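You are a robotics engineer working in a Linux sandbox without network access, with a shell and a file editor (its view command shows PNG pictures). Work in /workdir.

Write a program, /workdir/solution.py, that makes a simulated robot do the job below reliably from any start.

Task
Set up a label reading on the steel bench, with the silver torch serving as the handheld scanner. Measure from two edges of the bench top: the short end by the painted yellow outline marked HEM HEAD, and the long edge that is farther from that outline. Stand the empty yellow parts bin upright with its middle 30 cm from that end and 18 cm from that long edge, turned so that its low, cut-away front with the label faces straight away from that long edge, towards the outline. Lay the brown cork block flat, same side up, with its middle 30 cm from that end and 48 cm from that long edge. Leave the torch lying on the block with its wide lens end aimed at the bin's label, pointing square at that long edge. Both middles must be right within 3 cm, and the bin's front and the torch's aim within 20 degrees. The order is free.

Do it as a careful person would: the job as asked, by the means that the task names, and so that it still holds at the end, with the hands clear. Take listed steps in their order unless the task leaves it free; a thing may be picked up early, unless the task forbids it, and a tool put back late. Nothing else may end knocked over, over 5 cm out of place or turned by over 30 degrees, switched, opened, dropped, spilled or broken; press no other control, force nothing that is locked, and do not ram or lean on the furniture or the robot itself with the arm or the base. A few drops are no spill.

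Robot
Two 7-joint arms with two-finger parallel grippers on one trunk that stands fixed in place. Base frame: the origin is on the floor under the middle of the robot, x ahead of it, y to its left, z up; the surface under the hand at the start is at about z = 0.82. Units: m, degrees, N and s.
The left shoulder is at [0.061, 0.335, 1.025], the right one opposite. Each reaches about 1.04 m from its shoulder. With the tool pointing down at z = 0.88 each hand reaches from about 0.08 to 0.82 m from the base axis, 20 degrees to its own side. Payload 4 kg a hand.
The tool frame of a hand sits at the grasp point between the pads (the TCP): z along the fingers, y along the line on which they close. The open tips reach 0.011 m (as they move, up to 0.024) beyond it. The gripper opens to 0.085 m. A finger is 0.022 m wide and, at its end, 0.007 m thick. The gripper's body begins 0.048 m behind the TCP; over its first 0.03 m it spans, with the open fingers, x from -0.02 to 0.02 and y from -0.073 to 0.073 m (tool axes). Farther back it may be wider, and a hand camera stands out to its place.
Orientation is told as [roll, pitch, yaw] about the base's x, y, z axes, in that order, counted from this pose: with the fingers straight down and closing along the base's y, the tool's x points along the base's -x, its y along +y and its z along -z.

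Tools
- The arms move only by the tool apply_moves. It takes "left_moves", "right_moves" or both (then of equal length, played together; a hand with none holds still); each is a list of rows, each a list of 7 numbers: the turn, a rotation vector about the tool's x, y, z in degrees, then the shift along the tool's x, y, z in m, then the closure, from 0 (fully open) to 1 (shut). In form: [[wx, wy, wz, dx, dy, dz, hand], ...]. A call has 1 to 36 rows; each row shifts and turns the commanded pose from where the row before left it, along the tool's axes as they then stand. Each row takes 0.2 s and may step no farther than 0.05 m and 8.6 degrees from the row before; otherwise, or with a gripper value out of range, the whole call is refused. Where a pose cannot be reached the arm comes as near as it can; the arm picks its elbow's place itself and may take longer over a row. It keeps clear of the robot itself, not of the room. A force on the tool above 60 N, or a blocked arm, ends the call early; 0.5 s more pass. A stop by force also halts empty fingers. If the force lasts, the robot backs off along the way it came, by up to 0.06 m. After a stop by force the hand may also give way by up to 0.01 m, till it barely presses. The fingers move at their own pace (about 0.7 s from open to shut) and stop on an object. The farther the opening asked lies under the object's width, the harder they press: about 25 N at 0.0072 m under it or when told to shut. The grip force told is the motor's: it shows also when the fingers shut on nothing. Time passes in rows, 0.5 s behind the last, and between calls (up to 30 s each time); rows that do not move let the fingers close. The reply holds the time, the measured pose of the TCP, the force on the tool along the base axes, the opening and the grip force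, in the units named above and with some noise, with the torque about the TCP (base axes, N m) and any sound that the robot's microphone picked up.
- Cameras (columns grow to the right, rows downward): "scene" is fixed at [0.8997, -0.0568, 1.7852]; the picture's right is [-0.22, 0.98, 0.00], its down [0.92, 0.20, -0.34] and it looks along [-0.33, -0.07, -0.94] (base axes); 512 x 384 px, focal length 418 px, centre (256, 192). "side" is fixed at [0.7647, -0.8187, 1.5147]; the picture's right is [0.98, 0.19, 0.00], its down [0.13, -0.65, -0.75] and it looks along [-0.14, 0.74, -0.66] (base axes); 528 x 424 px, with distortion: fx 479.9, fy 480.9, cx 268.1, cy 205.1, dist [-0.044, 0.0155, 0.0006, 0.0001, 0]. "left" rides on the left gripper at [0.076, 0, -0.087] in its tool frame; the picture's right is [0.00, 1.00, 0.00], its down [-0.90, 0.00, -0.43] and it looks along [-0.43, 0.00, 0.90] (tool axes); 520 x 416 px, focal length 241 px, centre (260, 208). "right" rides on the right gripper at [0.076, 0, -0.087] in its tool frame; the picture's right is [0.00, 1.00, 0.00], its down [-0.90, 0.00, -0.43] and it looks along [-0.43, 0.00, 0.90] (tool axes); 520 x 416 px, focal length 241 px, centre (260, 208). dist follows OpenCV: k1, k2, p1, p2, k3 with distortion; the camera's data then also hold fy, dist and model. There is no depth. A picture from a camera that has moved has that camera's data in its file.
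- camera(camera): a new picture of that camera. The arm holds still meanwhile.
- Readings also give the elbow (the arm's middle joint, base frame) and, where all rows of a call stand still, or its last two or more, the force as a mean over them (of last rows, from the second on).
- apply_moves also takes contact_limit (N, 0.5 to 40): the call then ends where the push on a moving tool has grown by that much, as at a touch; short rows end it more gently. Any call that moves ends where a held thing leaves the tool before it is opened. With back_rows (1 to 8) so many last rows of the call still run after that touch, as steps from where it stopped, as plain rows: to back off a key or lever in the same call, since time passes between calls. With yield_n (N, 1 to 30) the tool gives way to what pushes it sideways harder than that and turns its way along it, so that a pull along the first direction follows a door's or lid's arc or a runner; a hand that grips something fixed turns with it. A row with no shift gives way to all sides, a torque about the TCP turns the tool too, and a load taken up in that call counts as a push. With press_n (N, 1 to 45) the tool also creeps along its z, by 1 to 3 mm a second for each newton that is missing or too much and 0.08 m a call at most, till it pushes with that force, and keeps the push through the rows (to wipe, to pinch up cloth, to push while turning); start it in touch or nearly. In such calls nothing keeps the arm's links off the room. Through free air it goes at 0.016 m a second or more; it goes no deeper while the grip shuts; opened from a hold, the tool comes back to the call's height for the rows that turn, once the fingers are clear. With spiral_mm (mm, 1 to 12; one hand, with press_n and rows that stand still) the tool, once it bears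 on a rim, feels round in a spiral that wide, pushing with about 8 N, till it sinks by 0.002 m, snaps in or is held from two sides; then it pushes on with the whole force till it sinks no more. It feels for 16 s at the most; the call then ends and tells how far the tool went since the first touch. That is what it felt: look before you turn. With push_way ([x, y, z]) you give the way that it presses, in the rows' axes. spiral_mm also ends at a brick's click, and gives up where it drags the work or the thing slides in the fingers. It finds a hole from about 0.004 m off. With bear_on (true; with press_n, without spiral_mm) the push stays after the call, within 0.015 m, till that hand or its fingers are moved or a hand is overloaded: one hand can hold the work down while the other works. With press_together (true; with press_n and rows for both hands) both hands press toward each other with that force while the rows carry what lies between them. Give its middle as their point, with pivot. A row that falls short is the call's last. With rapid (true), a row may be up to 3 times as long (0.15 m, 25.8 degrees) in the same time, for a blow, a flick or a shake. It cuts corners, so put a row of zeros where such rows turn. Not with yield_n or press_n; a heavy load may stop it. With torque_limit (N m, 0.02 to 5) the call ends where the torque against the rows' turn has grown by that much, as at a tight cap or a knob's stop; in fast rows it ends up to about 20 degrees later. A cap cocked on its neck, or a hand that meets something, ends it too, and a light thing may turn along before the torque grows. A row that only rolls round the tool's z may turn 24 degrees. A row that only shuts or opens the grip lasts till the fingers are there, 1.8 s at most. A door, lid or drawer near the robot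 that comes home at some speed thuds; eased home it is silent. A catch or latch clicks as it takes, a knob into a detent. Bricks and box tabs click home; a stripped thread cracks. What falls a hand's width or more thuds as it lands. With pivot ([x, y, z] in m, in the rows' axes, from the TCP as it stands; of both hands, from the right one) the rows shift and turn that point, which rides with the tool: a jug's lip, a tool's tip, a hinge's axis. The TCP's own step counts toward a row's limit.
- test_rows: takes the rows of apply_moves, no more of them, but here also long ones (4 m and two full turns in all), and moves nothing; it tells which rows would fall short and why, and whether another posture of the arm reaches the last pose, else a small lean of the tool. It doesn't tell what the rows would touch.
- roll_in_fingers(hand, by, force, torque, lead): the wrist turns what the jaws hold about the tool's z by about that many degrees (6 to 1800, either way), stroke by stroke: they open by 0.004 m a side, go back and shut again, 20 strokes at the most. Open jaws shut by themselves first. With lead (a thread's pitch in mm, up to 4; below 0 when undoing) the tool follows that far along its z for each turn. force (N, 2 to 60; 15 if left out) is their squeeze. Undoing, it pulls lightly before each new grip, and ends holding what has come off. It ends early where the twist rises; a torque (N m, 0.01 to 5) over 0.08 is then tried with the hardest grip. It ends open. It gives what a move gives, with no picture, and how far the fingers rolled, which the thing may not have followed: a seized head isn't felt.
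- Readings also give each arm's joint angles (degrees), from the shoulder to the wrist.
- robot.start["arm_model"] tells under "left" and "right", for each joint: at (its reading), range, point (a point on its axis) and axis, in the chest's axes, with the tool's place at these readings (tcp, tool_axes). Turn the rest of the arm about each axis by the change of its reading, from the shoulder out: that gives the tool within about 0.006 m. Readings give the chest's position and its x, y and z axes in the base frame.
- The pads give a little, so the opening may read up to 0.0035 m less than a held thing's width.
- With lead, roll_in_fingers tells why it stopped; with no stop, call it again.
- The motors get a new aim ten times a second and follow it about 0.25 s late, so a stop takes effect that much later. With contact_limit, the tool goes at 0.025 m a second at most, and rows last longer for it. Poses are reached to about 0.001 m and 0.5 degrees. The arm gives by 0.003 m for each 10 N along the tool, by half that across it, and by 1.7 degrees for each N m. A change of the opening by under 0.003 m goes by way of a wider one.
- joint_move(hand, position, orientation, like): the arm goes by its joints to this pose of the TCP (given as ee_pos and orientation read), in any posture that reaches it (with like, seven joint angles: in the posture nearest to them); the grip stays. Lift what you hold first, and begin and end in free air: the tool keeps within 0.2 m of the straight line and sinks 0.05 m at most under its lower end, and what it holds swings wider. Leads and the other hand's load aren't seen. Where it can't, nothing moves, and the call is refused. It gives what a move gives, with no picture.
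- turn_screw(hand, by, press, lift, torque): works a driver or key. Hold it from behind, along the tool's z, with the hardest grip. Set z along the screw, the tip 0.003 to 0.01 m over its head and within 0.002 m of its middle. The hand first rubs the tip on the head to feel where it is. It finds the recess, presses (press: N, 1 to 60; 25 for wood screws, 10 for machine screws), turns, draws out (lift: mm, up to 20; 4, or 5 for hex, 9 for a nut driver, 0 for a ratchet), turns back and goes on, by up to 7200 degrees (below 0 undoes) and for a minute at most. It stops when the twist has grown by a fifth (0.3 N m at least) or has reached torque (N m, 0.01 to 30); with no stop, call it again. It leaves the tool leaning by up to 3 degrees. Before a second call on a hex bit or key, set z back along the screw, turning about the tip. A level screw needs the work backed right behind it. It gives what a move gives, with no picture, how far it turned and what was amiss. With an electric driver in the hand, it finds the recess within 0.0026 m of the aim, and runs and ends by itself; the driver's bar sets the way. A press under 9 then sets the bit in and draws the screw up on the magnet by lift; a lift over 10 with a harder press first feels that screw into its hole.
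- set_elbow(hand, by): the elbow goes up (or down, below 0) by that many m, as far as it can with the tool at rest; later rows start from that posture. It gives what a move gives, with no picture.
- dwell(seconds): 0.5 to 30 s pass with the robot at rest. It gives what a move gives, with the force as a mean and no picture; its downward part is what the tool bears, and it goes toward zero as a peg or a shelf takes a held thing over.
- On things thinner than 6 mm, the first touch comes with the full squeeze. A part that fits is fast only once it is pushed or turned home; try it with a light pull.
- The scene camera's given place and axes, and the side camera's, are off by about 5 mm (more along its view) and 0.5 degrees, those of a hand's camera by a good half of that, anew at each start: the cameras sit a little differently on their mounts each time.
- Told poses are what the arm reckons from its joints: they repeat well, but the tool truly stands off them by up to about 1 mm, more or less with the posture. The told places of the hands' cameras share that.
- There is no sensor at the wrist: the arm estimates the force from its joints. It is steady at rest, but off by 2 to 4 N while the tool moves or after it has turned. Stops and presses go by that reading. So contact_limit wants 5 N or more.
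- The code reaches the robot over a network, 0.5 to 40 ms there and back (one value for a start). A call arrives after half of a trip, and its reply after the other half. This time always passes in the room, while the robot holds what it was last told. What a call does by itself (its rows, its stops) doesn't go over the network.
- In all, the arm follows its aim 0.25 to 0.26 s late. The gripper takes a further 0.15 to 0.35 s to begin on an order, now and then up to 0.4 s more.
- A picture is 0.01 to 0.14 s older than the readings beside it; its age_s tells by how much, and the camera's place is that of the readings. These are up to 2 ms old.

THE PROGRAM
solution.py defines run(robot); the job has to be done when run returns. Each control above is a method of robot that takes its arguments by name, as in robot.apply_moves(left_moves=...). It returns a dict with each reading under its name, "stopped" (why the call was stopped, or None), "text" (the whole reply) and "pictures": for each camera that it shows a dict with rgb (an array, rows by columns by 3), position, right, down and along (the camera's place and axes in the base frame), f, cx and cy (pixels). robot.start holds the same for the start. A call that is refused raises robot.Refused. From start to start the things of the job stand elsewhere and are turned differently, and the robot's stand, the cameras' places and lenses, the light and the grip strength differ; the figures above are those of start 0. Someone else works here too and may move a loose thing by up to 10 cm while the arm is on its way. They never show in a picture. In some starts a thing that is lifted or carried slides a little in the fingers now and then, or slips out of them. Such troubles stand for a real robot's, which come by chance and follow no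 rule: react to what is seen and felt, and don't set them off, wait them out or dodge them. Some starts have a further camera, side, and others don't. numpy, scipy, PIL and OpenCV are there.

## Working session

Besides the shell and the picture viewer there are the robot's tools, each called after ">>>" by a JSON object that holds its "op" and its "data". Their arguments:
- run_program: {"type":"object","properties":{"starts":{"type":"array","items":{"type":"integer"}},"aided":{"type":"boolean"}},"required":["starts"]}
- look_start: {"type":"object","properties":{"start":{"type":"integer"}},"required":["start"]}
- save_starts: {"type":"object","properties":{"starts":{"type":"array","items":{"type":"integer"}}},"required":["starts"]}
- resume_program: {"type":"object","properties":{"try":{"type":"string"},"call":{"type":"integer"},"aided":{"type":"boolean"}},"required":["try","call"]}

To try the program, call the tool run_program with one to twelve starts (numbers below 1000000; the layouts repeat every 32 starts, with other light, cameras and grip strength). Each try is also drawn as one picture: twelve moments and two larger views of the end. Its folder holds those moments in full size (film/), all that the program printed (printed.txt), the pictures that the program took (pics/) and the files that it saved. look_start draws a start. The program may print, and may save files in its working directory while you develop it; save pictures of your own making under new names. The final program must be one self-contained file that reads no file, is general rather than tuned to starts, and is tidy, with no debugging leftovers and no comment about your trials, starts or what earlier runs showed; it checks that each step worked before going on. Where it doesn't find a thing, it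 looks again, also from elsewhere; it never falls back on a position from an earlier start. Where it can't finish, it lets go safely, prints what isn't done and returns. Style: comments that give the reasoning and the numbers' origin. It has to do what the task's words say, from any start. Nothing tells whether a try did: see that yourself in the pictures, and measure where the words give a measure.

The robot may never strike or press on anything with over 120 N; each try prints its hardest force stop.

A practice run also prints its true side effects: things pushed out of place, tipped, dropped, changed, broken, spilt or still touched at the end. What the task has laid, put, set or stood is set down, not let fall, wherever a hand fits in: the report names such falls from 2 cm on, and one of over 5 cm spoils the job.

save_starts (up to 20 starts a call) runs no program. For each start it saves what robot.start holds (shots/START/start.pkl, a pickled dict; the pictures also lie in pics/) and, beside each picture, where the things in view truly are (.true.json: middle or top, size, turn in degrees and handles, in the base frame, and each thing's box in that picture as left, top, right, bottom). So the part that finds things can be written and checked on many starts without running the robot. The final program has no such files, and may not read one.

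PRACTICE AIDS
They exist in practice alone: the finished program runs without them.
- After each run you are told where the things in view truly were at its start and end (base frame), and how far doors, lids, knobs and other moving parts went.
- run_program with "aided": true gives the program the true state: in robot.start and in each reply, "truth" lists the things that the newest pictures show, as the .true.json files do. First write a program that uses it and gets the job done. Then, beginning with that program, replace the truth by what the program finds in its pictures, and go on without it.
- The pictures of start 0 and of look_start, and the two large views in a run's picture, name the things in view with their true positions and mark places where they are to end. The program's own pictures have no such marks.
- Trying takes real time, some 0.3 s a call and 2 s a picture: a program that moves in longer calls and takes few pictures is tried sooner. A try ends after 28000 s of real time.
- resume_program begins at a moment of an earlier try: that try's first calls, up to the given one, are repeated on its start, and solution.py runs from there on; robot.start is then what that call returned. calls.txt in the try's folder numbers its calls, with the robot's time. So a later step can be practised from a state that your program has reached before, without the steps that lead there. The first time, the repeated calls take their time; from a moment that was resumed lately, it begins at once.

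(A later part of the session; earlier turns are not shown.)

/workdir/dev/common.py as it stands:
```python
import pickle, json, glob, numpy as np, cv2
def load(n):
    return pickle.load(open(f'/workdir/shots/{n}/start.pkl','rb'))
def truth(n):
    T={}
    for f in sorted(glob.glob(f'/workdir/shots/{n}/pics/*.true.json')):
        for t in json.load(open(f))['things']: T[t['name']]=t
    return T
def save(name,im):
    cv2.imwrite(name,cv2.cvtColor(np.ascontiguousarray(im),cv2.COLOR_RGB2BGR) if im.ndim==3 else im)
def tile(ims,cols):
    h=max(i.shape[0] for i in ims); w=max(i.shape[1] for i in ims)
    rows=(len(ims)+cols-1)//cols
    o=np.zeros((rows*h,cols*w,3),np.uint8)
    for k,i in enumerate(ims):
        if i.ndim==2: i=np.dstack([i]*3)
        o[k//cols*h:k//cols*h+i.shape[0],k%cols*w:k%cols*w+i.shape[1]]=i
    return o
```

View /workdir/dev/hand.png

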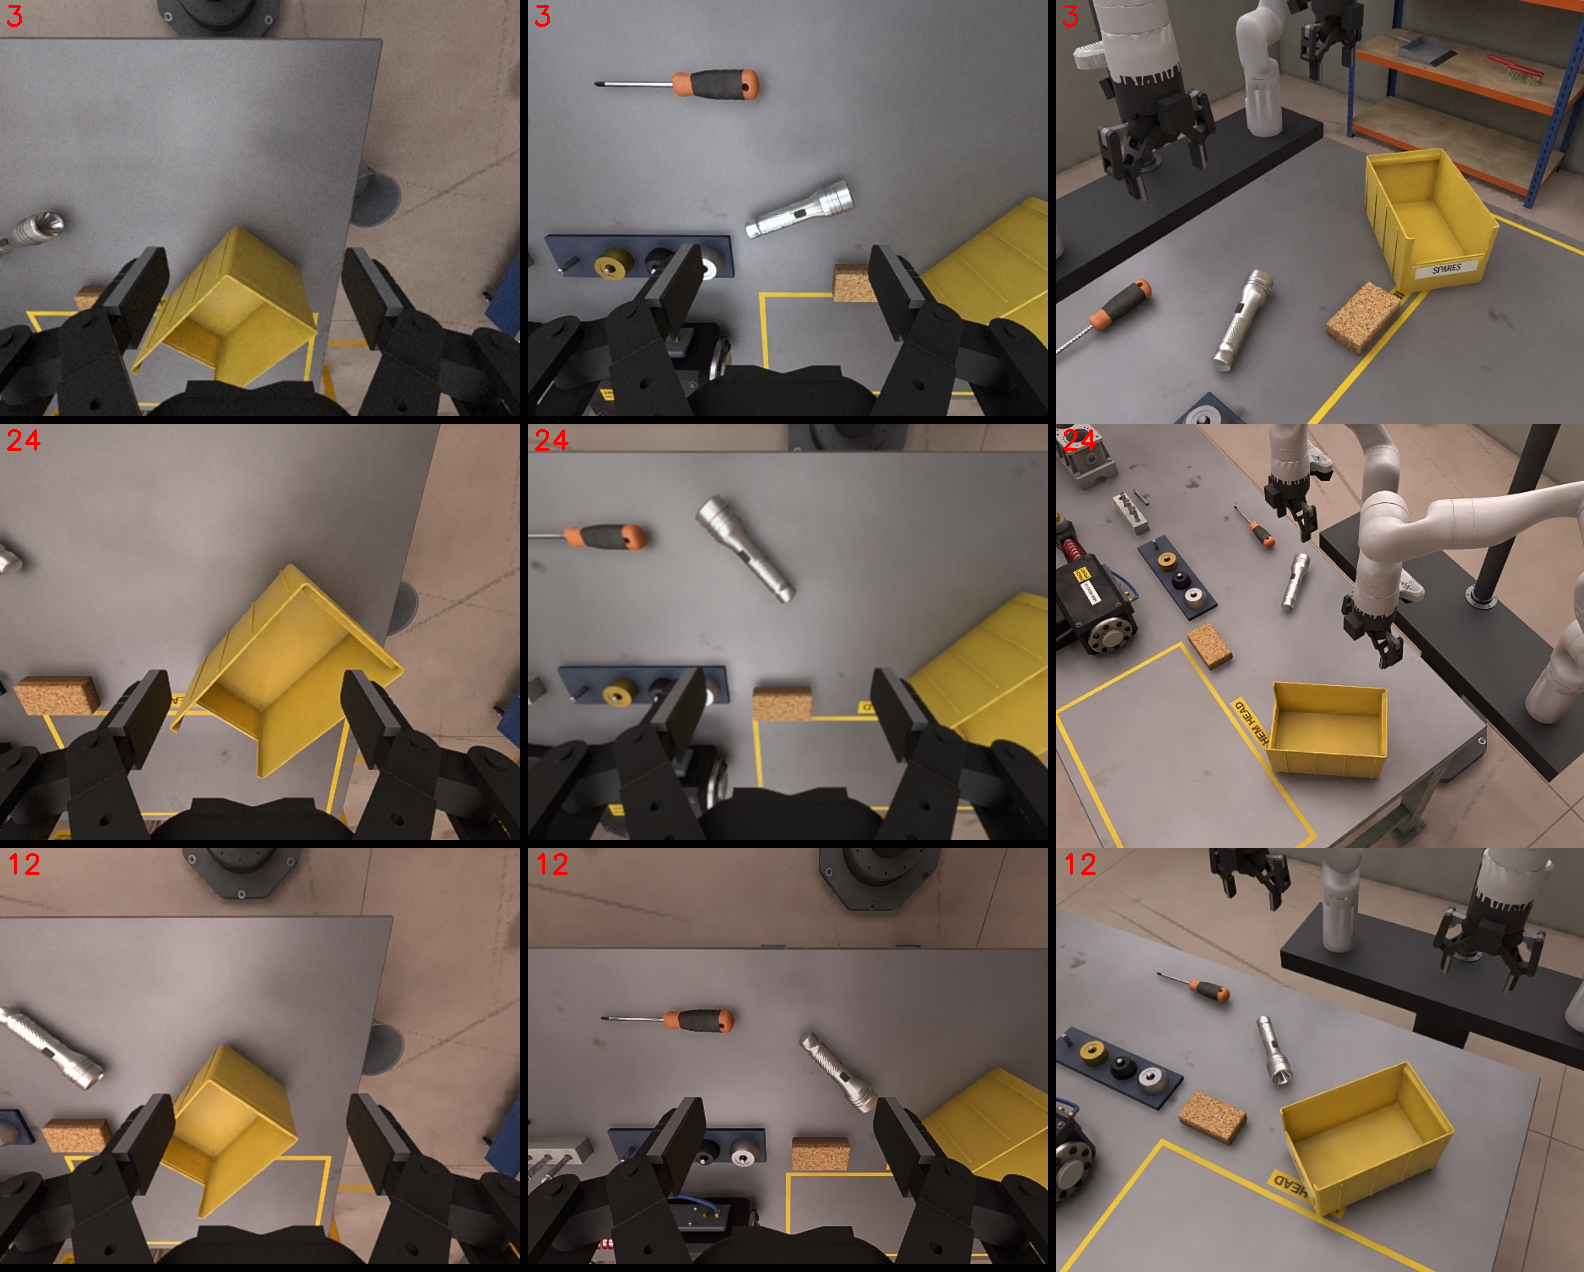

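View /workdir/dev/bins.png

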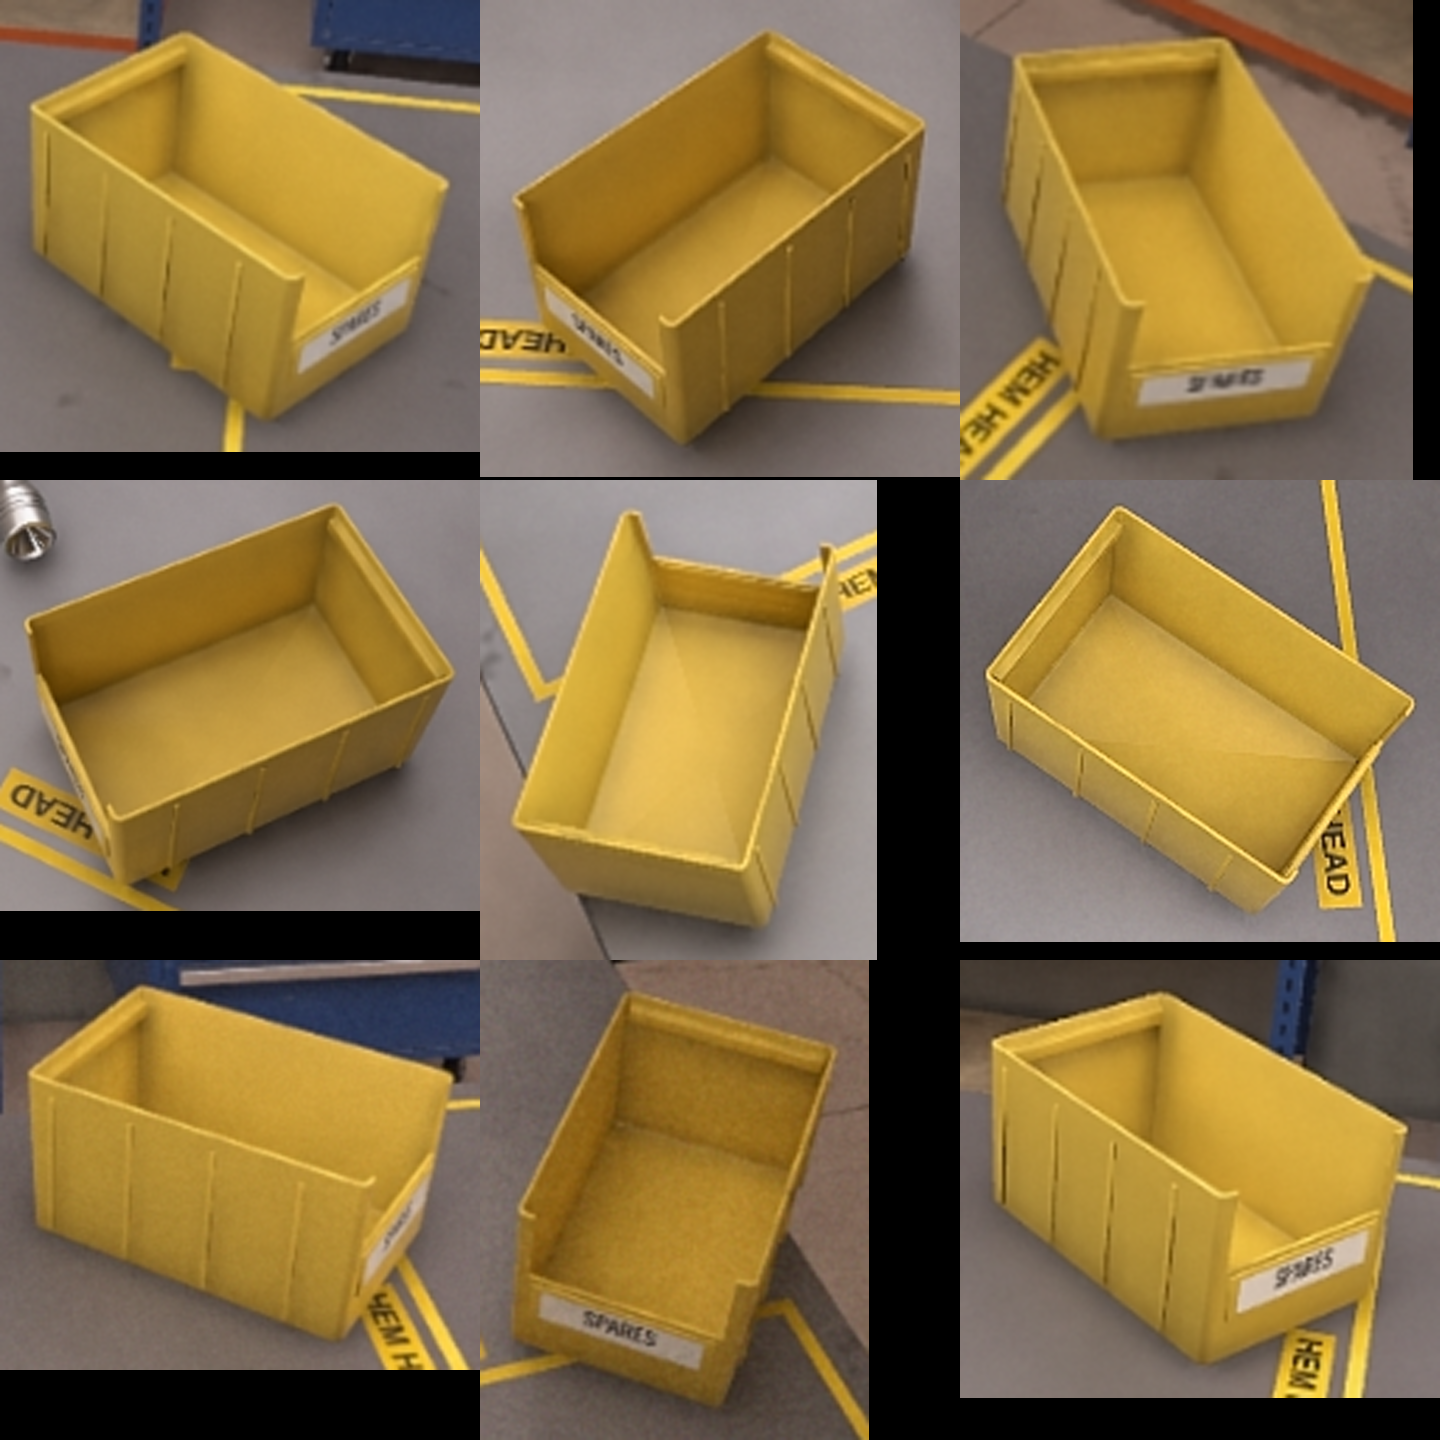

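View /workdir/dev/torches.png

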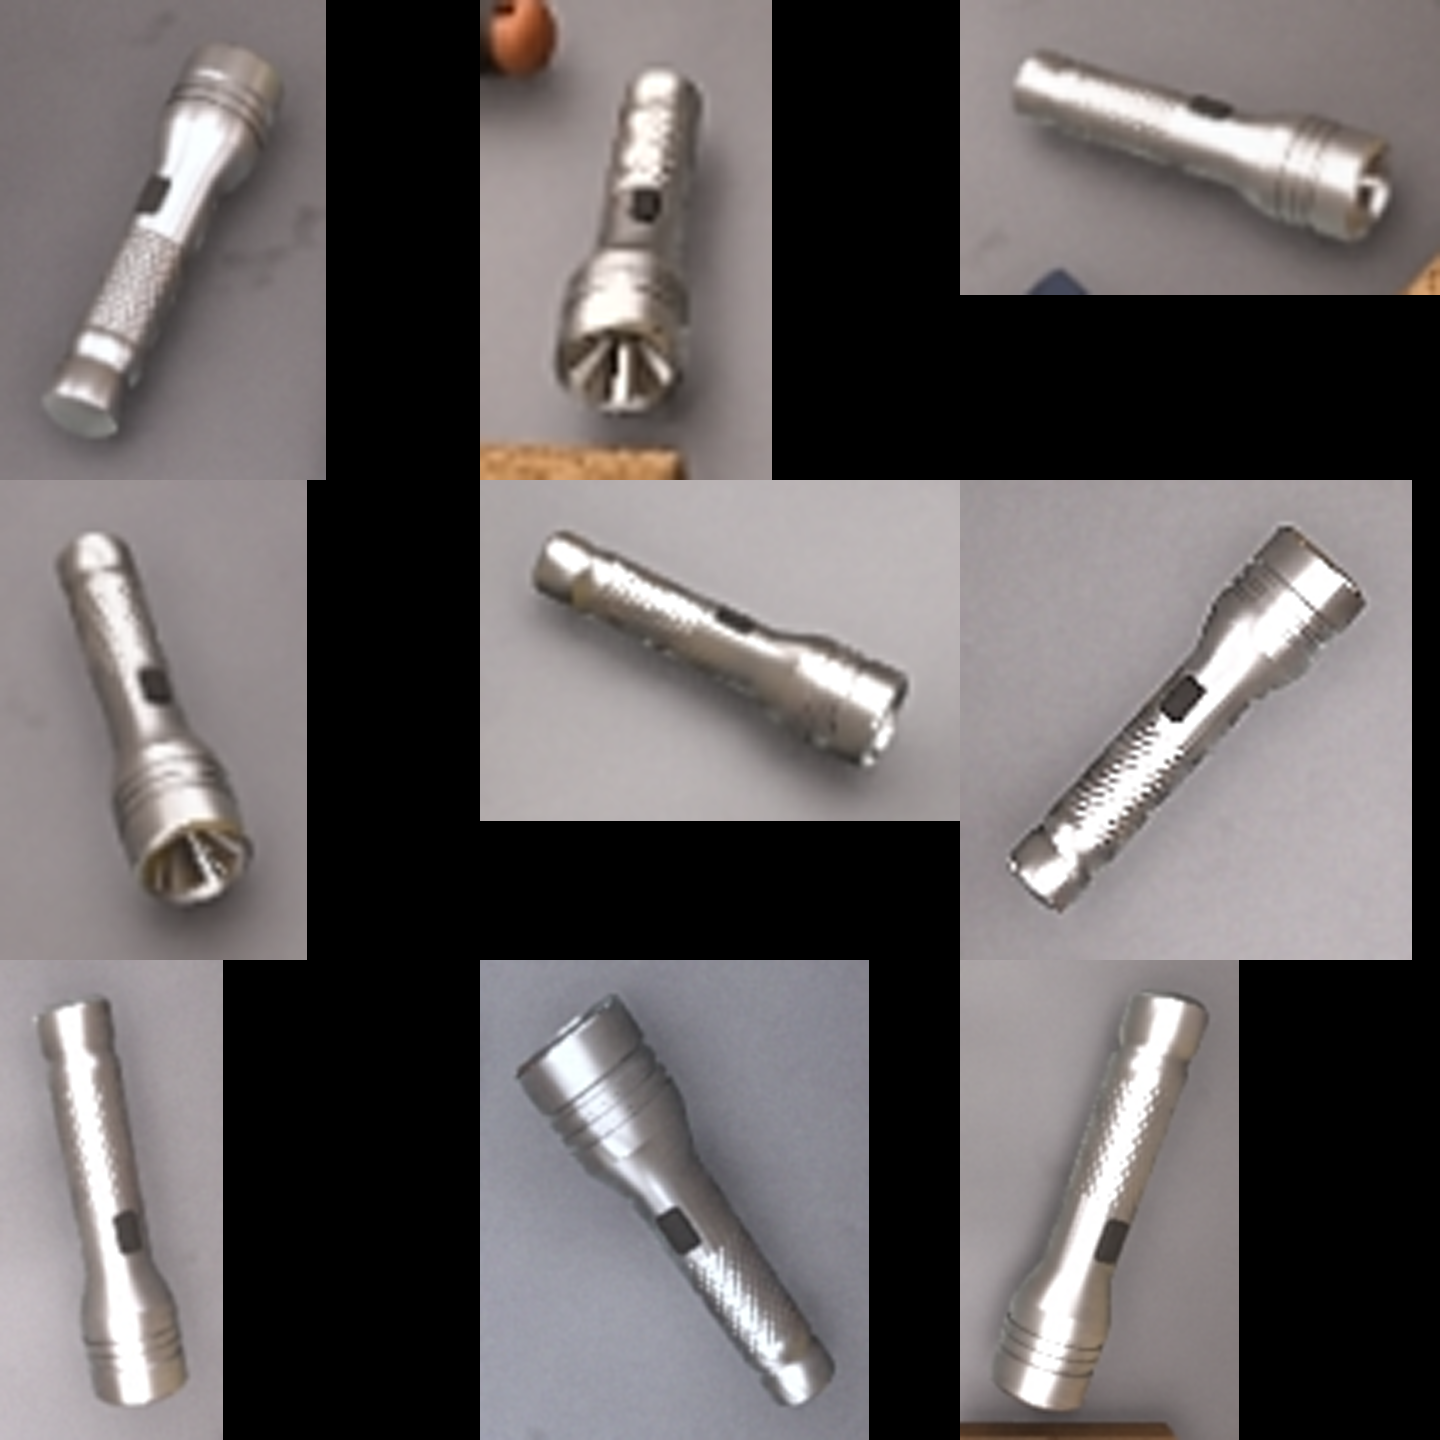

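```bash
cd /workdir && cat > solution.py <<'E'
import numpy as np, time, pickle
from scipy.spatial.transform import Rotation as Rot
R0=np.diag([-1.,1,-1])
def pose(r,h): return np.array(r[h+'_ee_pos']), Rot.from_euler('xyz',r[h+'_orientation'],degrees=True).as_matrix()@R0
def rows(p,R,q,Q,g,step=0.04,ang=8):
    w=Rot.from_matrix(R.T@Q).as_rotvec()
    n=int(max(1,np.ceil(np.linalg.norm(q-p)/step),np.ceil(np.degrees(np.linalg.norm(w))/ang)))
    out=[]
    for i in range(n):
        Ri=R@Rot.from_rotvec(w*i/n).as_matrix()
        out.append([*np.degrees(w/n),*(Ri.T@(q-p)/n),g])
    return [[float(x) for x in r] for r in out]
def E(*a): return Rot.from_euler('xyz',a,degrees=True).as_matrix()@R0
def run(robot):
    r=robot.start
    print([a for a in dir(robot) if not a.startswith('_')])
    log=[]
    t=time.time()
    r=robot.apply_moves(right_moves=rows(*pose(r,'right'),np.array([0.5,-0.2,1.05]),E(0,0,0),0))
    print(time.time()-t,r.keys(),list(r['pictures']),r['text'])
    x=robot.test_rows(right_moves=rows(*pose(r,'right'),np.array([0.83,0.0,0.87]),E(0,0,0),0,1,90)); print(x)
    x=robot.test_rows(right_moves=rows(*pose(r,'right'),np.array([0.83,0.0,0.87]),E(0,-27,0),0,1,90)); print(x)
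    x=robot.test_rows(right_moves=[[0,0,20,0,0,0,0]]*18); print(x)
    x=robot.test_rows(right_moves=[[0,0,-20,0,0,0,0]]*18); print(x)
    t=time.time()
    r=robot.joint_move(hand='left',position=[0.5,0.12,1.1],orientation=list(Rot.from_matrix(Rot.from_euler('z',90,degrees=True).as_matrix()@Rot.from_euler('y',110,degrees=True).as_matrix()).as_euler('xyz',degrees=True)))
    print(time.time()-t,r['text'])
    def snap(c):
        t=time.time()
        x=robot.camera(camera=c); log.append(dict(x)); print(c,time.time()-t,x.keys(),x['text'][:300])
    snap('left'); snap('right'); snap('scene')
    r=robot.apply_moves(right_moves=rows(*pose(r,'right'),np.array([0.5,-0.2,1.05]),E(0,0,90),0))
    print(r['text'])
    snap('left')
    for g in (0.27,0.5,0.67,1):
        r=robot.apply_moves(right_moves=[[0,0,0,0,0,0,g]])
        print(g,r['t'],r['right_finger_gap'],r['right_grasp_force'])
        snap('left'); snap('right')
    pickle.dump(log,open('log.pkl','wb'))
E
```

```text
(no output)
```

>>> {"op": "run_program", "data": {"starts": [0], "aided": true}}

```text
start 0: the program crashed; ended at 2 s after 6 calls; force stops 0; side effects: none; picture: runs/003_start0/film.png
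truly, at the start (base frame, m): parts bin middle [0.778, 0.001, 0.882], turned 50.0 degrees; sanding block middle [0.757, -0.267, 0.835], turned -90.0 degrees; torch middle [0.582, -0.379, 0.842], turned 82.0 degrees; cross screwdriver middle [0.45, -0.54, 0.835], turned -90.0 degrees; 58 mm bevelled hem roller middle [0.71, -0.38, 0.845], turned -90.0 degrees; 50 mm bevelled hem roller middle [0.71, -0.453, 0.845], turned -90.0 degrees; roller rack middle [0.71, -0.49, 0.843], turned -90.0 degrees; 50 mm flat hem roller middle [0.71, -0.527, 0.845], turned -90.0 degrees
truly, at the end (base frame, m): parts bin middle [0.778, 0.001, 0.882], turned 50.0 degrees; sanding block middle [0.757, -0.267, 0.835], turned -90.0 degrees; torch middle [0.582, -0.379, 0.842], turned 82.0 degrees; 58 mm bevelled hem roller middle [0.71, -0.38, 0.845], turned -90.0 degrees; 50 mm bevelled hem roller middle [0.71, -0.453, 0.845], turned -90.0 degrees; cross screwdriver middle [0.45, -0.54, 0.835], turned -90.0 degrees; roller rack middle [0.71, -0.49, 0.843], turned -90.0 degrees; 50 mm flat hem roller middle [0.71, -0.527, 0.845], turned -90.0 degrees
pped': None, 'text': 'right hand would fall short: row 4, 5, 6, 7, 8, 9, 10, 11, 12, 13 (row 4: joint 6, 7 at its end (1 is at the shoulder); short by 0.001 m and 13.0 degrees; another posture of the arm reaches the last pose)', 'right hand would fall short': 'row 4, 5, 6, 7, 8, 9, 10, 11, 12, 13 (row 4: joint 6, 7 at its end (1 is at the shoulder); short by 0.001 m and 13.0 degrees; another posture of the arm reaches the last pose)', 'truth': [{'name': 'parts bin', 'centre': [0.778, 0.001, 0.882], 'size': [0.15, 0.235, 0.125], 'yaw': 50.0, 'tilt': 0, 'foot_top_z': [0.82, 0.945], 'handles': [[0.866, -0.073, 0.885]]}, {'name': 'sanding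 block', 'centre': [0.757, -0.267, 0.835], 'size': [0.11, 0.062, 0.03], 'yaw': -90.0, 'tilt': 0, 'foot_top_z': [0.82, 0.85]}, {'name': 'torch', 'centre': [0.582, -0.379, 0.842], 'size': [0.167, 0.044, 0.044], 'yaw': 82.0, 'tilt': 0, 'foot_top_z': [0.82, 0.864], 'handles': [[0.579, -0.402, 0.838]]}, {'name': '58 mm bevelled hem roller', 'centre': [0.71, -0.38, 0.845], 'size': [0.058, 0.055, 0.026], 'yaw': -90.0, 'tilt': 0, 'foot_top_z': [0.832, 0.858]}, {'name': '50 mm bevelled hem roller', 'centre': [0.71, -0.453, 0.845], 'size': [0.05, 0.048, 0.026], 'yaw': -90.0, 'tilt': 0, 'foot_top_z': [0.832, 0.858]}, {'name': 'cross screwdriver', 'centre': [0.45, -0.54, 0.835], 'size': [0.204, 0.034, 0.031], 'yaw': -90.0, 'tilt': 0, 'foot_top_z': [0.82, 0.851], 'handles': [[0.45, -0.484, 0.835]]}, {'name': 'roller rack', 'centre': [0.71, -0.49, 0.843], 'size': [0.3, 0.084, 0.046], 'yaw': -90.0, 'tilt': 0, 'foot_top_z': [0.82, 0.866]}, {'name': '50 mm flat hem roller', 'centre': [0.71, -0.527, 0.845], 'size': [0.05, 0.048, 0.026], 'yaw': -90.0, 'tilt': 0, 'foot_top_z': [0.832, 0.858]}], 'pictures': {}}
Traceback (most recent call last):
  File "solution.py", line 26, in run
    r=robot.joint_move(hand='left',position=[0.5,0.12,1.1],orientation=list(Rot.from_matrix(Rot.from_euler('z',90,degrees=True).as_matrix()@Rot.from_euler('y',110,degrees=True).as_matrix()).as_euler('xyz',degrees=True)))
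Refused: it found no way there; nothing moved
```

```bash
cd /workdir && ls runs/003_start0 runs/003_start0/pics; cut -c1-420 runs/003_start0/printed.txt; cat runs/003_start0/calls.txt | cut -c1-200
```

```text
runs/003_start0:
calls.txt
film
film.png
pics
printed.txt
solution.py

runs/003_start0/pics:
000_left.json
000_left.png
000_right.json
000_right.png
000_scene.json
000_scene.png
000_side.json
000_side.png
['Refused', 'start']
6.815105438232422 dict_keys(['stopped', 'text', 't', 'left_ee_pos', 'left_orientation', 'left_wrist_force', 'left_torque', 'left_finger_gap', 'left_grasp_force', 'left_joint angles', 'left_elbow', 'right_ee_pos', 'right_orientation', 'right_wrist_force', 'right_torque', 'right_finger_gap', 'right_grasp_force', 'right_joint angles', 'right_elbow', "right joints allow a turn about the tool's z of", 'chest position', 'c
left_ee_pos: [0.4438, 0.1183, 1.0725]
left_orientation: [0.0, -0.1, 0.0]
left_wrist_force: [0.6, 0.0, -0.4]
left_torque: [0.16, 0.12, -0.02]
left_finger_gap: 0.0853
left_grasp_force: 0.2
left_joint angles: [8.5, 20.2, -29.7, 79.7, 10.0, 82.7, 142.1]
left_elbow: [0.2019, 0.3149, 1.4208]
right_ee_pos: [0.4999, -0.2003, 1.05]
right_orientation: [-0.2, -0.1, 0.0]
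right_wrist_force: [0.3, 1.6, -1.1]
right_torque: [-0.21, -0.01, -0.01]
right_finger_gap: 0.0853
right_grasp_force: 0.0
right_joint angles: [152.0, -40.8, 97.7, 81.5, 40.5, 91.5, 129.4]
right_elbow: [0.3039, -0.4461, 1.348]
right joints allow a turn about the tool's z of: [330.0, -60.0]
chest position: [0.0, -0.0001, 1.0247]
chest axes: [[1.0, 0.0, 0.0], [0.0, 1.0, 0.0], [0.0, 0.0, 1.0]]
{'stopped': None, 'text': 'right hand would fall short: row 1 (row 1: joint 1 at its end (1 is at the shoulder); short by 0.247 m and 0.0 degrees; no clear posture reaches the last pose from here)', 'right hand would fall short': 'row 1 (row 1: joint 1 at its end (1 is at the shoulder); short by 0.247 m and 0.0 degrees; no clear posture reaches the last pose from here)', 'truth': [{'name': 'parts bin', 'centre': [0.7
{'stopped': None, 'text': 'right hand would fall short: row 1 (row 1: joint 1 at its end (1 is at the shoulder); short by 0.178 m and 11.0 degrees; another posture of the arm reaches the last pose)', 'right hand would fall short': 'row 1 (row 1: joint 1 at its end (1 is at the shoulder); short by 0.178 m and 11.0 degrees; another posture of the arm reaches the last pose)', 'truth': [{'name': 'parts bin', 'centre': [0
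{'stopped': None, 'text': 'right hand would fall short: row 17, 18 (row 17: joint 1, 7 at its end (1 is at the shoulder); short by 0.001 m and 6.0 degrees; another posture of the arm reaches the last pose)', 'right hand would fall short': 'row 17, 18 (row 17: joint 1, 7 at its end (1 is at the shoulder); short by 0.001 m and 6.0 degrees; another posture of the arm reaches the last pose)', 'truth': [{'name': 'parts bi
{'stopped': None, 'text': 'right hand would fall short: row 4, 5, 6, 7, 8, 9, 10, 11, 12, 13 (row 4: joint 6, 7 at its end (1 is at the shoulder); short by 0.001 m and 13.0 degrees; another posture of the arm reaches the last pose)', 'right hand would fall short': 'row 4, 5, 6, 7, 8, 9, 10, 11, 12, 13 (row 4: joint 6, 7 at its end (1 is at the shoulder); short by 0.001 m and 13.0 degrees; another posture of the arm r
Traceback (most recent call last):
  File "solution.py", line 26, in run
    r=robot.joint_move(hand='left',position=[0.5,0.12,1.1],orientation=list(Rot.from_matrix(Rot.from_euler('z',90,degrees=True).as_matrix()@Rot.from_euler('y',110,degrees=True).as_matrix()).as_euler('xyz',degrees=True)))
Refused: it found no way there; nothing moved
1 2.1 s apply_moves
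2 2.1 s test_rows
3 2.2 s test_rows
4 2.2 s test_rows
5 2.2 s test_rows
```

```bash
cd /workdir && sed -n 2p runs/003_start0/printed.txt | cut -c400-800
cat > dev/kin.py <<'E'
import numpy as np
from scipy.spatial.transform import Rotation as Rot
R0=np.diag([-1.,1,-1])
def E(*a): return Rot.from_euler('xyz',a,degrees=True).as_matrix()@R0
def rod(a,t):
    K=np.array([[0,-a[2],a[1]],[a[2],0,-a[0]],[-a[1],a[0],0]])
    return np.eye(3)+np.sin(t)*K+(1-np.cos(t))*K@K
class Arm:
    def __init__(s,st,h):
        m=st['arm_model'][h]; c=np.array(st['chest position'])
        s.at=np.radians(m['at']); s.rng=np.radians(m['range']); s.pt=np.array(m['point'])+c
        s.ax=np.array(m['axis']); s.ax/=np.linalg.norm(s.ax,axis=1)[:,None]
        s.tcp=np.array(m['tcp'])+c; s.R=np.array(m['tool_axes']).T
    def fk(s,q):
        R=np.eye(3);t=np.zeros(3);P=[];A=[]
        for i in range(7):
            P.append(R@s.pt[i]+t);A.append(R@s.ax[i])
            Q=rod(s.ax[i],q[i]-s.at[i]); t=t+R@(s.pt[i]-Q@s.pt[i]); R=R@Q
        return R@s.tcp+t,R@s.R,np.array(P),np.array(A)
    def ik(s,p,R,q,it=100):
        q=q.copy()
        for _ in range(it):
            t,Q,P,A=s.fk(q)
            e=np.r_[p-t,0.3*Rot.from_matrix(R@Q.T).as_rotvec()]
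            if np.linalg.norm(e)<5e-4: return q,0
            J=np.vstack([np.cross(A,t-P).T,0.3*A.T])
            d=J.T@np.linalg.solve(J@J.T+1e-4*np.eye(6),e)
            q=np.clip(q+d*min(1,0.3/abs(d).max()),s.rng[:,0],s.rng[:,1])
        return q,np.linalg.norm(e)
E
cd dev; python3 -c "
from common import *; from kin import *
np.set_printoptions(precision=3,suppress=True)
s=load(0)
for h in ('left','right'):
    a=Arm(s,h); print(a.fk(np.zeros(7)))
    sg=1 if h=='left' else -1
    for q in ([0,20,0,80,0,80,0],[0,20,0,80,0,80,90]): print(a.fk(np.radians(q))[:2])
    for p,o in (([0.5,0.33*sg,1.05],(0,0,180)),([0.83,0,0.87],(0,28,180)),([0.5,0.0,0.93],(0,0,180)),([0.5,0.0,0.93],(0,0,0)),([0.4,0.3*sg,0.85],(0,0,90))):
        q,e=a.ik(np.array(p),E(*o),np.radians([0,20,0,80,0,80,0.])); print(h,p,o,np.degrees(q),e)
"
```

```text
 'chest position', 'chest axes', 'truth', 'pictures']) [] t: 2.1
(array([0.06 , 0.329, 2.069]), array([[-1.,  0., -0.],
       [-0., -1.,  0.],
       [-0.,  0.,  1.]]), array([[0.06 , 0.33 , 0.896],
       [0.06 , 0.335, 1.025],
       [0.06 , 0.342, 1.235],
       [0.06 , 0.335, 1.445],
       [0.06 , 0.329, 1.654],
       [0.06 , 0.329, 1.76 ],
       [0.06 , 0.329, 1.927]]), array([[ 0.,  0., -1.],
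       [-0.,  1.,  0.],
       [ 0.,  0.,  1.],
       [-0.,  1.,  0.],
       [ 0.,  0.,  1.],
       [-0.,  1., -0.],
       [-0.,  0.,  1.]]))
(array([0.513, 0.329, 1.056]), array([[ 1.,  0.,  0.],
       [ 0., -1.,  0.],
       [ 0., -0., -1.]]))
(array([0.513, 0.329, 1.056]), array([[ 0., -1.,  0.],
       [-1., -0.,  0.],
       [-0., -0., -1.]]))
left [0.5, 0.33, 1.05] (0, 0, 180) [-0.216 18.325 -0.051 83.565  0.014 78.12   0.172] 0
left [0.83, 0, 0.87] (0, 28, 180) [ 28.646  69.18    4.627  26.375   9.708  59.85  -31.   ] 0
left [0.5, 0.0, 0.93] (0, 0, 180) [ 33.362  38.147  -6.124  73.905   4.065  68.151 -39.694] 0
left [0.5, 0.0, 0.93] (0, 0, 0) [  71.95    62.263   88.783   75.804  -62.751   95.51  -175.   ] 0.0005736573541515783
left [0.4, 0.3, 0.85] (0, 0, 90) [ -8.359  23.295 -17.032 121.778  11.254  36.376  73.546] 0
(array([ 0.06 , -0.329,  2.069]), array([[-1., -0.,  0.],
       [ 0., -1., -0.],
       [ 0., -0.,  1.]]), array([[ 0.06 , -0.33 ,  0.896],
       [ 0.06 , -0.335,  1.025],
       [ 0.06 , -0.342,  1.235],
       [ 0.06 , -0.335,  1.445],
       [ 0.06 , -0.329,  1.654],
       [ 0.06 , -0.329,  1.76 ],
       [ 0.06 , -0.329,  1.927]]), array([[ 0.,  0.,  1.],
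       [-0.,  1.,  0.],
       [ 0., -0., -1.],
       [ 0.,  1.,  0.],
       [-0.,  0., -1.],
       [ 0.,  1.,  0.],
       [-0.,  0., -1.]]))
(array([ 0.513, -0.329,  1.056]), array([[ 1., -0., -0.],
       [-0., -1.,  0.],
       [-0., -0., -1.]]))
(array([ 0.514, -0.329,  1.056]), array([[ 0.,  1., -0.],
       [ 1., -0.,  0.],
       [ 0., -0., -1.]]))
right [0.5, -0.33, 1.05] (0, 0, 180) [-0.19  18.324 -0.054 83.564  0.022 78.118  0.138] 0
right [0.83, 0, 0.87] (0, 28, 180) [ 28.659  69.219   4.62   26.286   9.719  59.9   -31.012] 0
right [0.5, 0.0, 0.93] (0, 0, 180) [ 33.383  38.167  -6.124  73.866   4.071  68.166 -39.717] 0
right [0.5, 0.0, 0.93] (0, 0, 0) [  71.938   62.332   88.887   75.748  -62.834   95.61  -175.   ] 0.0005900261595742505
right [0.4, -0.3, 0.85] (0, 0, 90) [ 15.81   22.138  14.142 122.65   -8.972  36.154 -85.415] 0
```

```bash
cd /workdir && cat > dev/head.py <<'E'
import numpy as np, time, pickle
from scipy.spatial.transform import Rotation as Rot
R0=np.diag([-1.,1,-1])
def pose(r,h): return np.array(r[h+'_ee_pos']), Rot.from_euler('xyz',r[h+'_orientation'],degrees=True).as_matrix()@R0
def rows(p,R,q,Q,g,step=0.04,ang=8):
    q=np.array(q)
    w=Rot.from_matrix(R.T@Q).as_rotvec()
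    n=int(max(1,np.ceil(np.linalg.norm(q-p)/step),np.ceil(np.degrees(np.linalg.norm(w))/ang)))
    out=[]
    for i in range(n):
        Ri=R@Rot.from_rotvec(w*i/n).as_matrix()
        out.append([*np.degrees(w/n),*(Ri.T@(q-p)/n),g])
    return [[float(x) for x in r] for r in out]
def E(*a): return Rot.from_euler('xyz',a,degrees=True).as_matrix()@R0
E
cat dev/head.py > solution.py; cat >> solution.py <<'E'
def run(robot):
    r=robot.start
    log=[]
    def show(n,r,t): print(n,round(time.time()-t,1),r['t'],r['stopped'],r['left_joint angles'],r['right_joint angles'],r['right_ee_pos'],r['right_orientation'])
    def snap(c):
        t=time.time()
        x=robot.camera(camera=c); log.append(dict(x)); print(c,round(time.time()-t,1),list(x.keys()) if len(log)==1 else '')
    def jm(**k):
        t=time.time()
        try:
            r=robot.joint_move(**k); show('jm',r,t); return r
        except robot.Refused as e: print('refused',e,k)
    r=jm(hand='right',position=[0.45,-0.40,1.15],orientation=[0,0,180],like=[0,20,0,80,0,80,0]) or r
    r=jm(hand='left',position=[0.45,0.33,1.15],orientation=[0,0,180],like=[0,20,0,80,0,80,0]) or r
    snap('left'); snap('right'); snap('scene')
    t=time.time()
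    r=robot.apply_moves(left_moves=rows(*pose(r,'left'),[0.5,0.10,1.1],E(0,90,90),0)); show('am',r,t)
    t=time.time()
    r=robot.apply_moves(right_moves=rows(*pose(r,'right'),[0.5,-0.15,1.0],E(0,0,180),0)); show('am',r,t)
    snap('left')
    t=time.time()
    r=robot.apply_moves(right_moves=rows(*pose(r,'right'),[0.5,-0.15,1.0],E(0,0,90),0)); show('am',r,t)
    snap('left');snap('right')
    for g in (0.27,0.5,0.67,1):
        t=time.time()
        r=robot.apply_moves(right_moves=[[0,0,0,0,0,0,g]])
        print(g,r['t'],r['right_finger_gap'],r['right_grasp_force'],time.time()-t)
        snap('left'); snap('right')
    pickle.dump(log,open('log.pkl','wb'))
E
```

```text
(no output)
```

>>> {"op": "run_program", "data": {"starts": [0]}}

```text
start 0: the program ran to its end; ended at 29 s after 23 calls; force stops 0; side effects: none; picture: runs/004_start0/film.png
truly, at the start (base frame, m): parts bin middle [0.778, 0.001, 0.882], turned 50.0 degrees; sanding block middle [0.757, -0.267, 0.835], turned -90.0 degrees; torch middle [0.582, -0.379, 0.842], turned 82.0 degrees; cross screwdriver middle [0.45, -0.54, 0.835], turned -90.0 degrees; 58 mm bevelled hem roller middle [0.71, -0.38, 0.845], turned -90.0 degrees; 50 mm bevelled hem roller middle [0.71, -0.453, 0.845], turned -90.0 degrees; roller rack middle [0.71, -0.49, 0.843], turned -90.0 degrees; 50 mm flat hem roller middle [0.71, -0.527, 0.845], turned -90.0 degrees
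truly, at the end (base frame, m): parts bin middle [0.778, 0.001, 0.882], turned 50.0 degrees; sanding block middle [0.757, -0.267, 0.835], turned -90.0 degrees; torch middle [0.582, -0.379, 0.842], turned 82.0 degrees; 58 mm bevelled hem roller middle [0.71, -0.38, 0.845], turned -90.0 degrees; 50 mm bevelled hem roller middle [0.71, -0.453, 0.845], turned -90.0 degrees; cross screwdriver middle [0.45, -0.54, 0.835], turned -90.0 degrees; roller rack middle [0.71, -0.49, 0.843], turned -90.0 degrees
jm 36.5 7.2 None [8.5, 20.2, -29.7, 79.7, 10.0, 82.7, 142.1] [-7.7, 11.1, 3.7, 74.9, -0.8, 93.9, 11.3] [0.45, -0.4003, 1.1501] [-0.1, 0.2, -179.9]
jm 30.8 15.0 None [2.2, 10.3, 3.0, 75.9, -0.5, 93.7, 0.9] [-7.6, 11.1, 3.7, 74.9, -0.8, 93.9, 11.3] [0.45, -0.4, 1.1502] [-0.1, 0.2, -179.9]
left 2.5 ['stopped', 'text', 'taken', 'pictures']
right 1.4 
scene 1.3 
am 5.5 18.7 None [-21.9, 39.9, -17.1, 105.1, -76.8, 86.2, 142.7] [-7.6, 11.1, 3.7, 74.9, -0.8, 93.8, 11.3] [0.45, -0.4001, 1.1501] [0.0, 0.2, -179.9]
am 3.2 21.0 None [-21.9, 39.8, -17.0, 105.3, -76.9, 86.1, 142.6] [17.5, 25.3, -7.4, 83.0, 3.5, 72.2, -25.3] [0.4993, -0.1494, 0.9993] [0.2, -0.2, 179.9]
left 2.6 
am 13.8 23.9 None [-21.9, 39.8, -17.0, 105.3, -76.9, 86.1, 142.6] [30.2, 24.8, 12.5, 83.6, -5.5, 72.3, -107.1] [0.5004, -0.1504, 1.0005] [0.0, -0.1, 90.0]
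left 2.6 
right 2.6 
0.27 25.4 0.062 0.1 9.427303791046143
left 3.3 
right 2.4 
0.5 26.6 0.0418 0.2 7.248077630996704
left 3.6 
right 1.6 
0.67 27.8 0.0279 0.1 5.545595407485962
left 2.1 
right 2.0 
1 29.2 0.0 19.0 6.263991832733154
left 2.4 
right 1.8
```

```bash
cd /workdir; ls runs/004_start0 runs/004_start0/pics | tr '\n' ' '; cd dev; python3 -c "
from common import *
L=pickle.load(open('../runs/004_start0/log.pkl','rb'))
print(L[0]['text'],L[0]['taken'])
ims=[list(x['pictures'].values())[0]['rgb'] for x in L]
save('t.png',tile([ims[i] for i in (0,1,2,3,4,5,10,11,13)],3))
"
```

```text
runs/004_start0: calls.txt film film.png log.pkl pics printed.txt solution.py  runs/004_start0/pics: 000_left.json 000_left.png 000_right.json 000_right.png 000_scene.json 000_scene.png 000_side.json 000_side.png 005_left.json 005_left.png 006_right.json 006_right.png 007_scene.json 007_scene.png 011_left.json 011_left.png 013_left.json 013_left.png 014_right.json 014_right.png 016_left.json 016_left.png 017_right.json 017_right.png 020_left.json 020_left.png 021_right.json 021_right.png 023_left.json 023_left.png 024_right.json 024_right.png 026_left.json 026_left.png 027_right.json 027_right.png taken 
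```

View /workdir/dev/t.png

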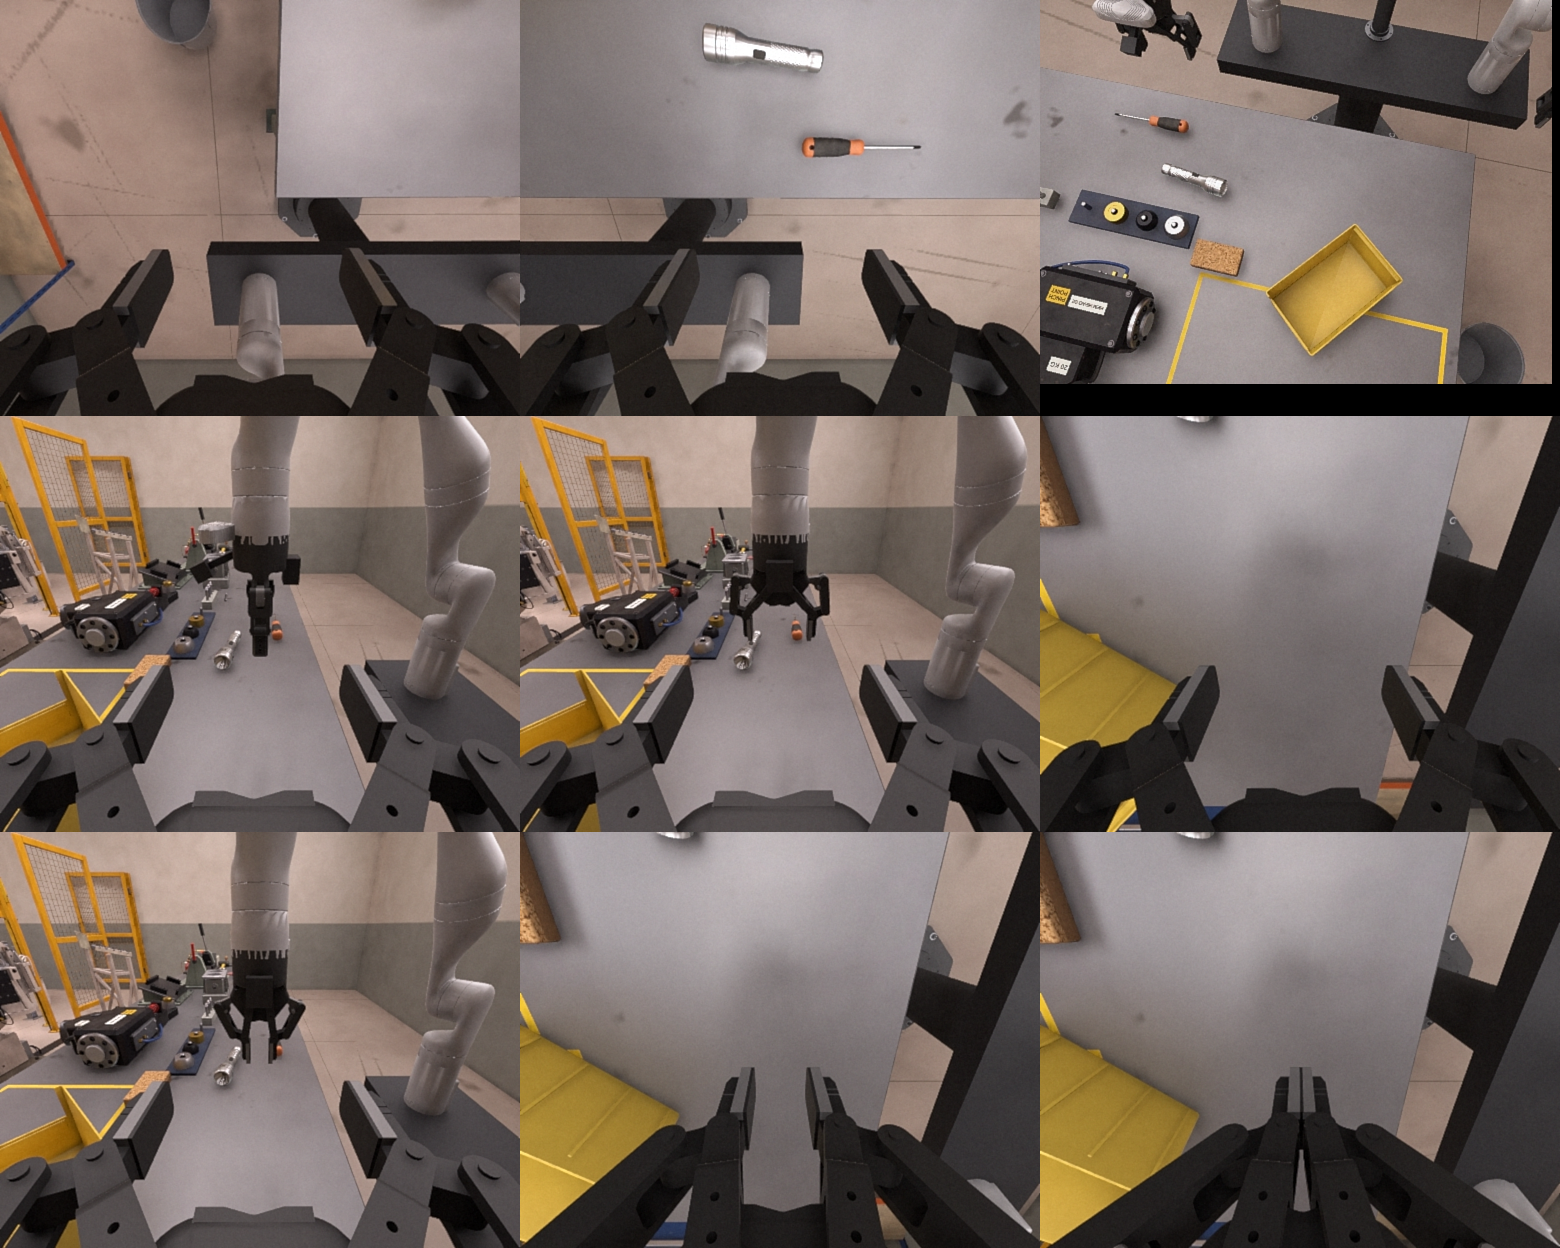

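```bash
cd /workdir/dev; python3 -c "
from common import *
L=pickle.load(open('../runs/004_start0/log.pkl','rb'))
P=[list(x['pictures'].values())[0] for x in L]
out=[]
for i in (3,4,10):
    p=P[i]
    xs=np.arange(-0.12,0.12,0.0005); zs=np.arange(0.25,-0.04,-0.0005)
    X,Z=np.meshgrid(xs,zs); W=np.dstack([0.5+X,-0.15+0*X,1.0+Z])-p['position']
    d=W@p['along']; u=p['cx']+p['f']*(W@p['right'])/d-.5; v=p['cy']+p['f']*(W@p['down'])/d-.5
    im=cv2.remap((255*(p['rgb']/255)**0.6).astype(np.uint8),u.astype('f4'),v.astype('f4'),cv2.INTER_CUBIC)
    for x in range(0,480,40): im[::3,x]=(0,255,0); cv2.putText(im,str(x//20-12),(x,12),0,0.4,(255,0,0))
    for z in range(20,580,40): im[z,::3]=(0,255,0); cv2.putText(im,str(25-z//20),(0,z),0,0.4,(255,0,0))
    out.append(im)
save('t.png',tile(out,3))
"
```

```text
(no output)
```

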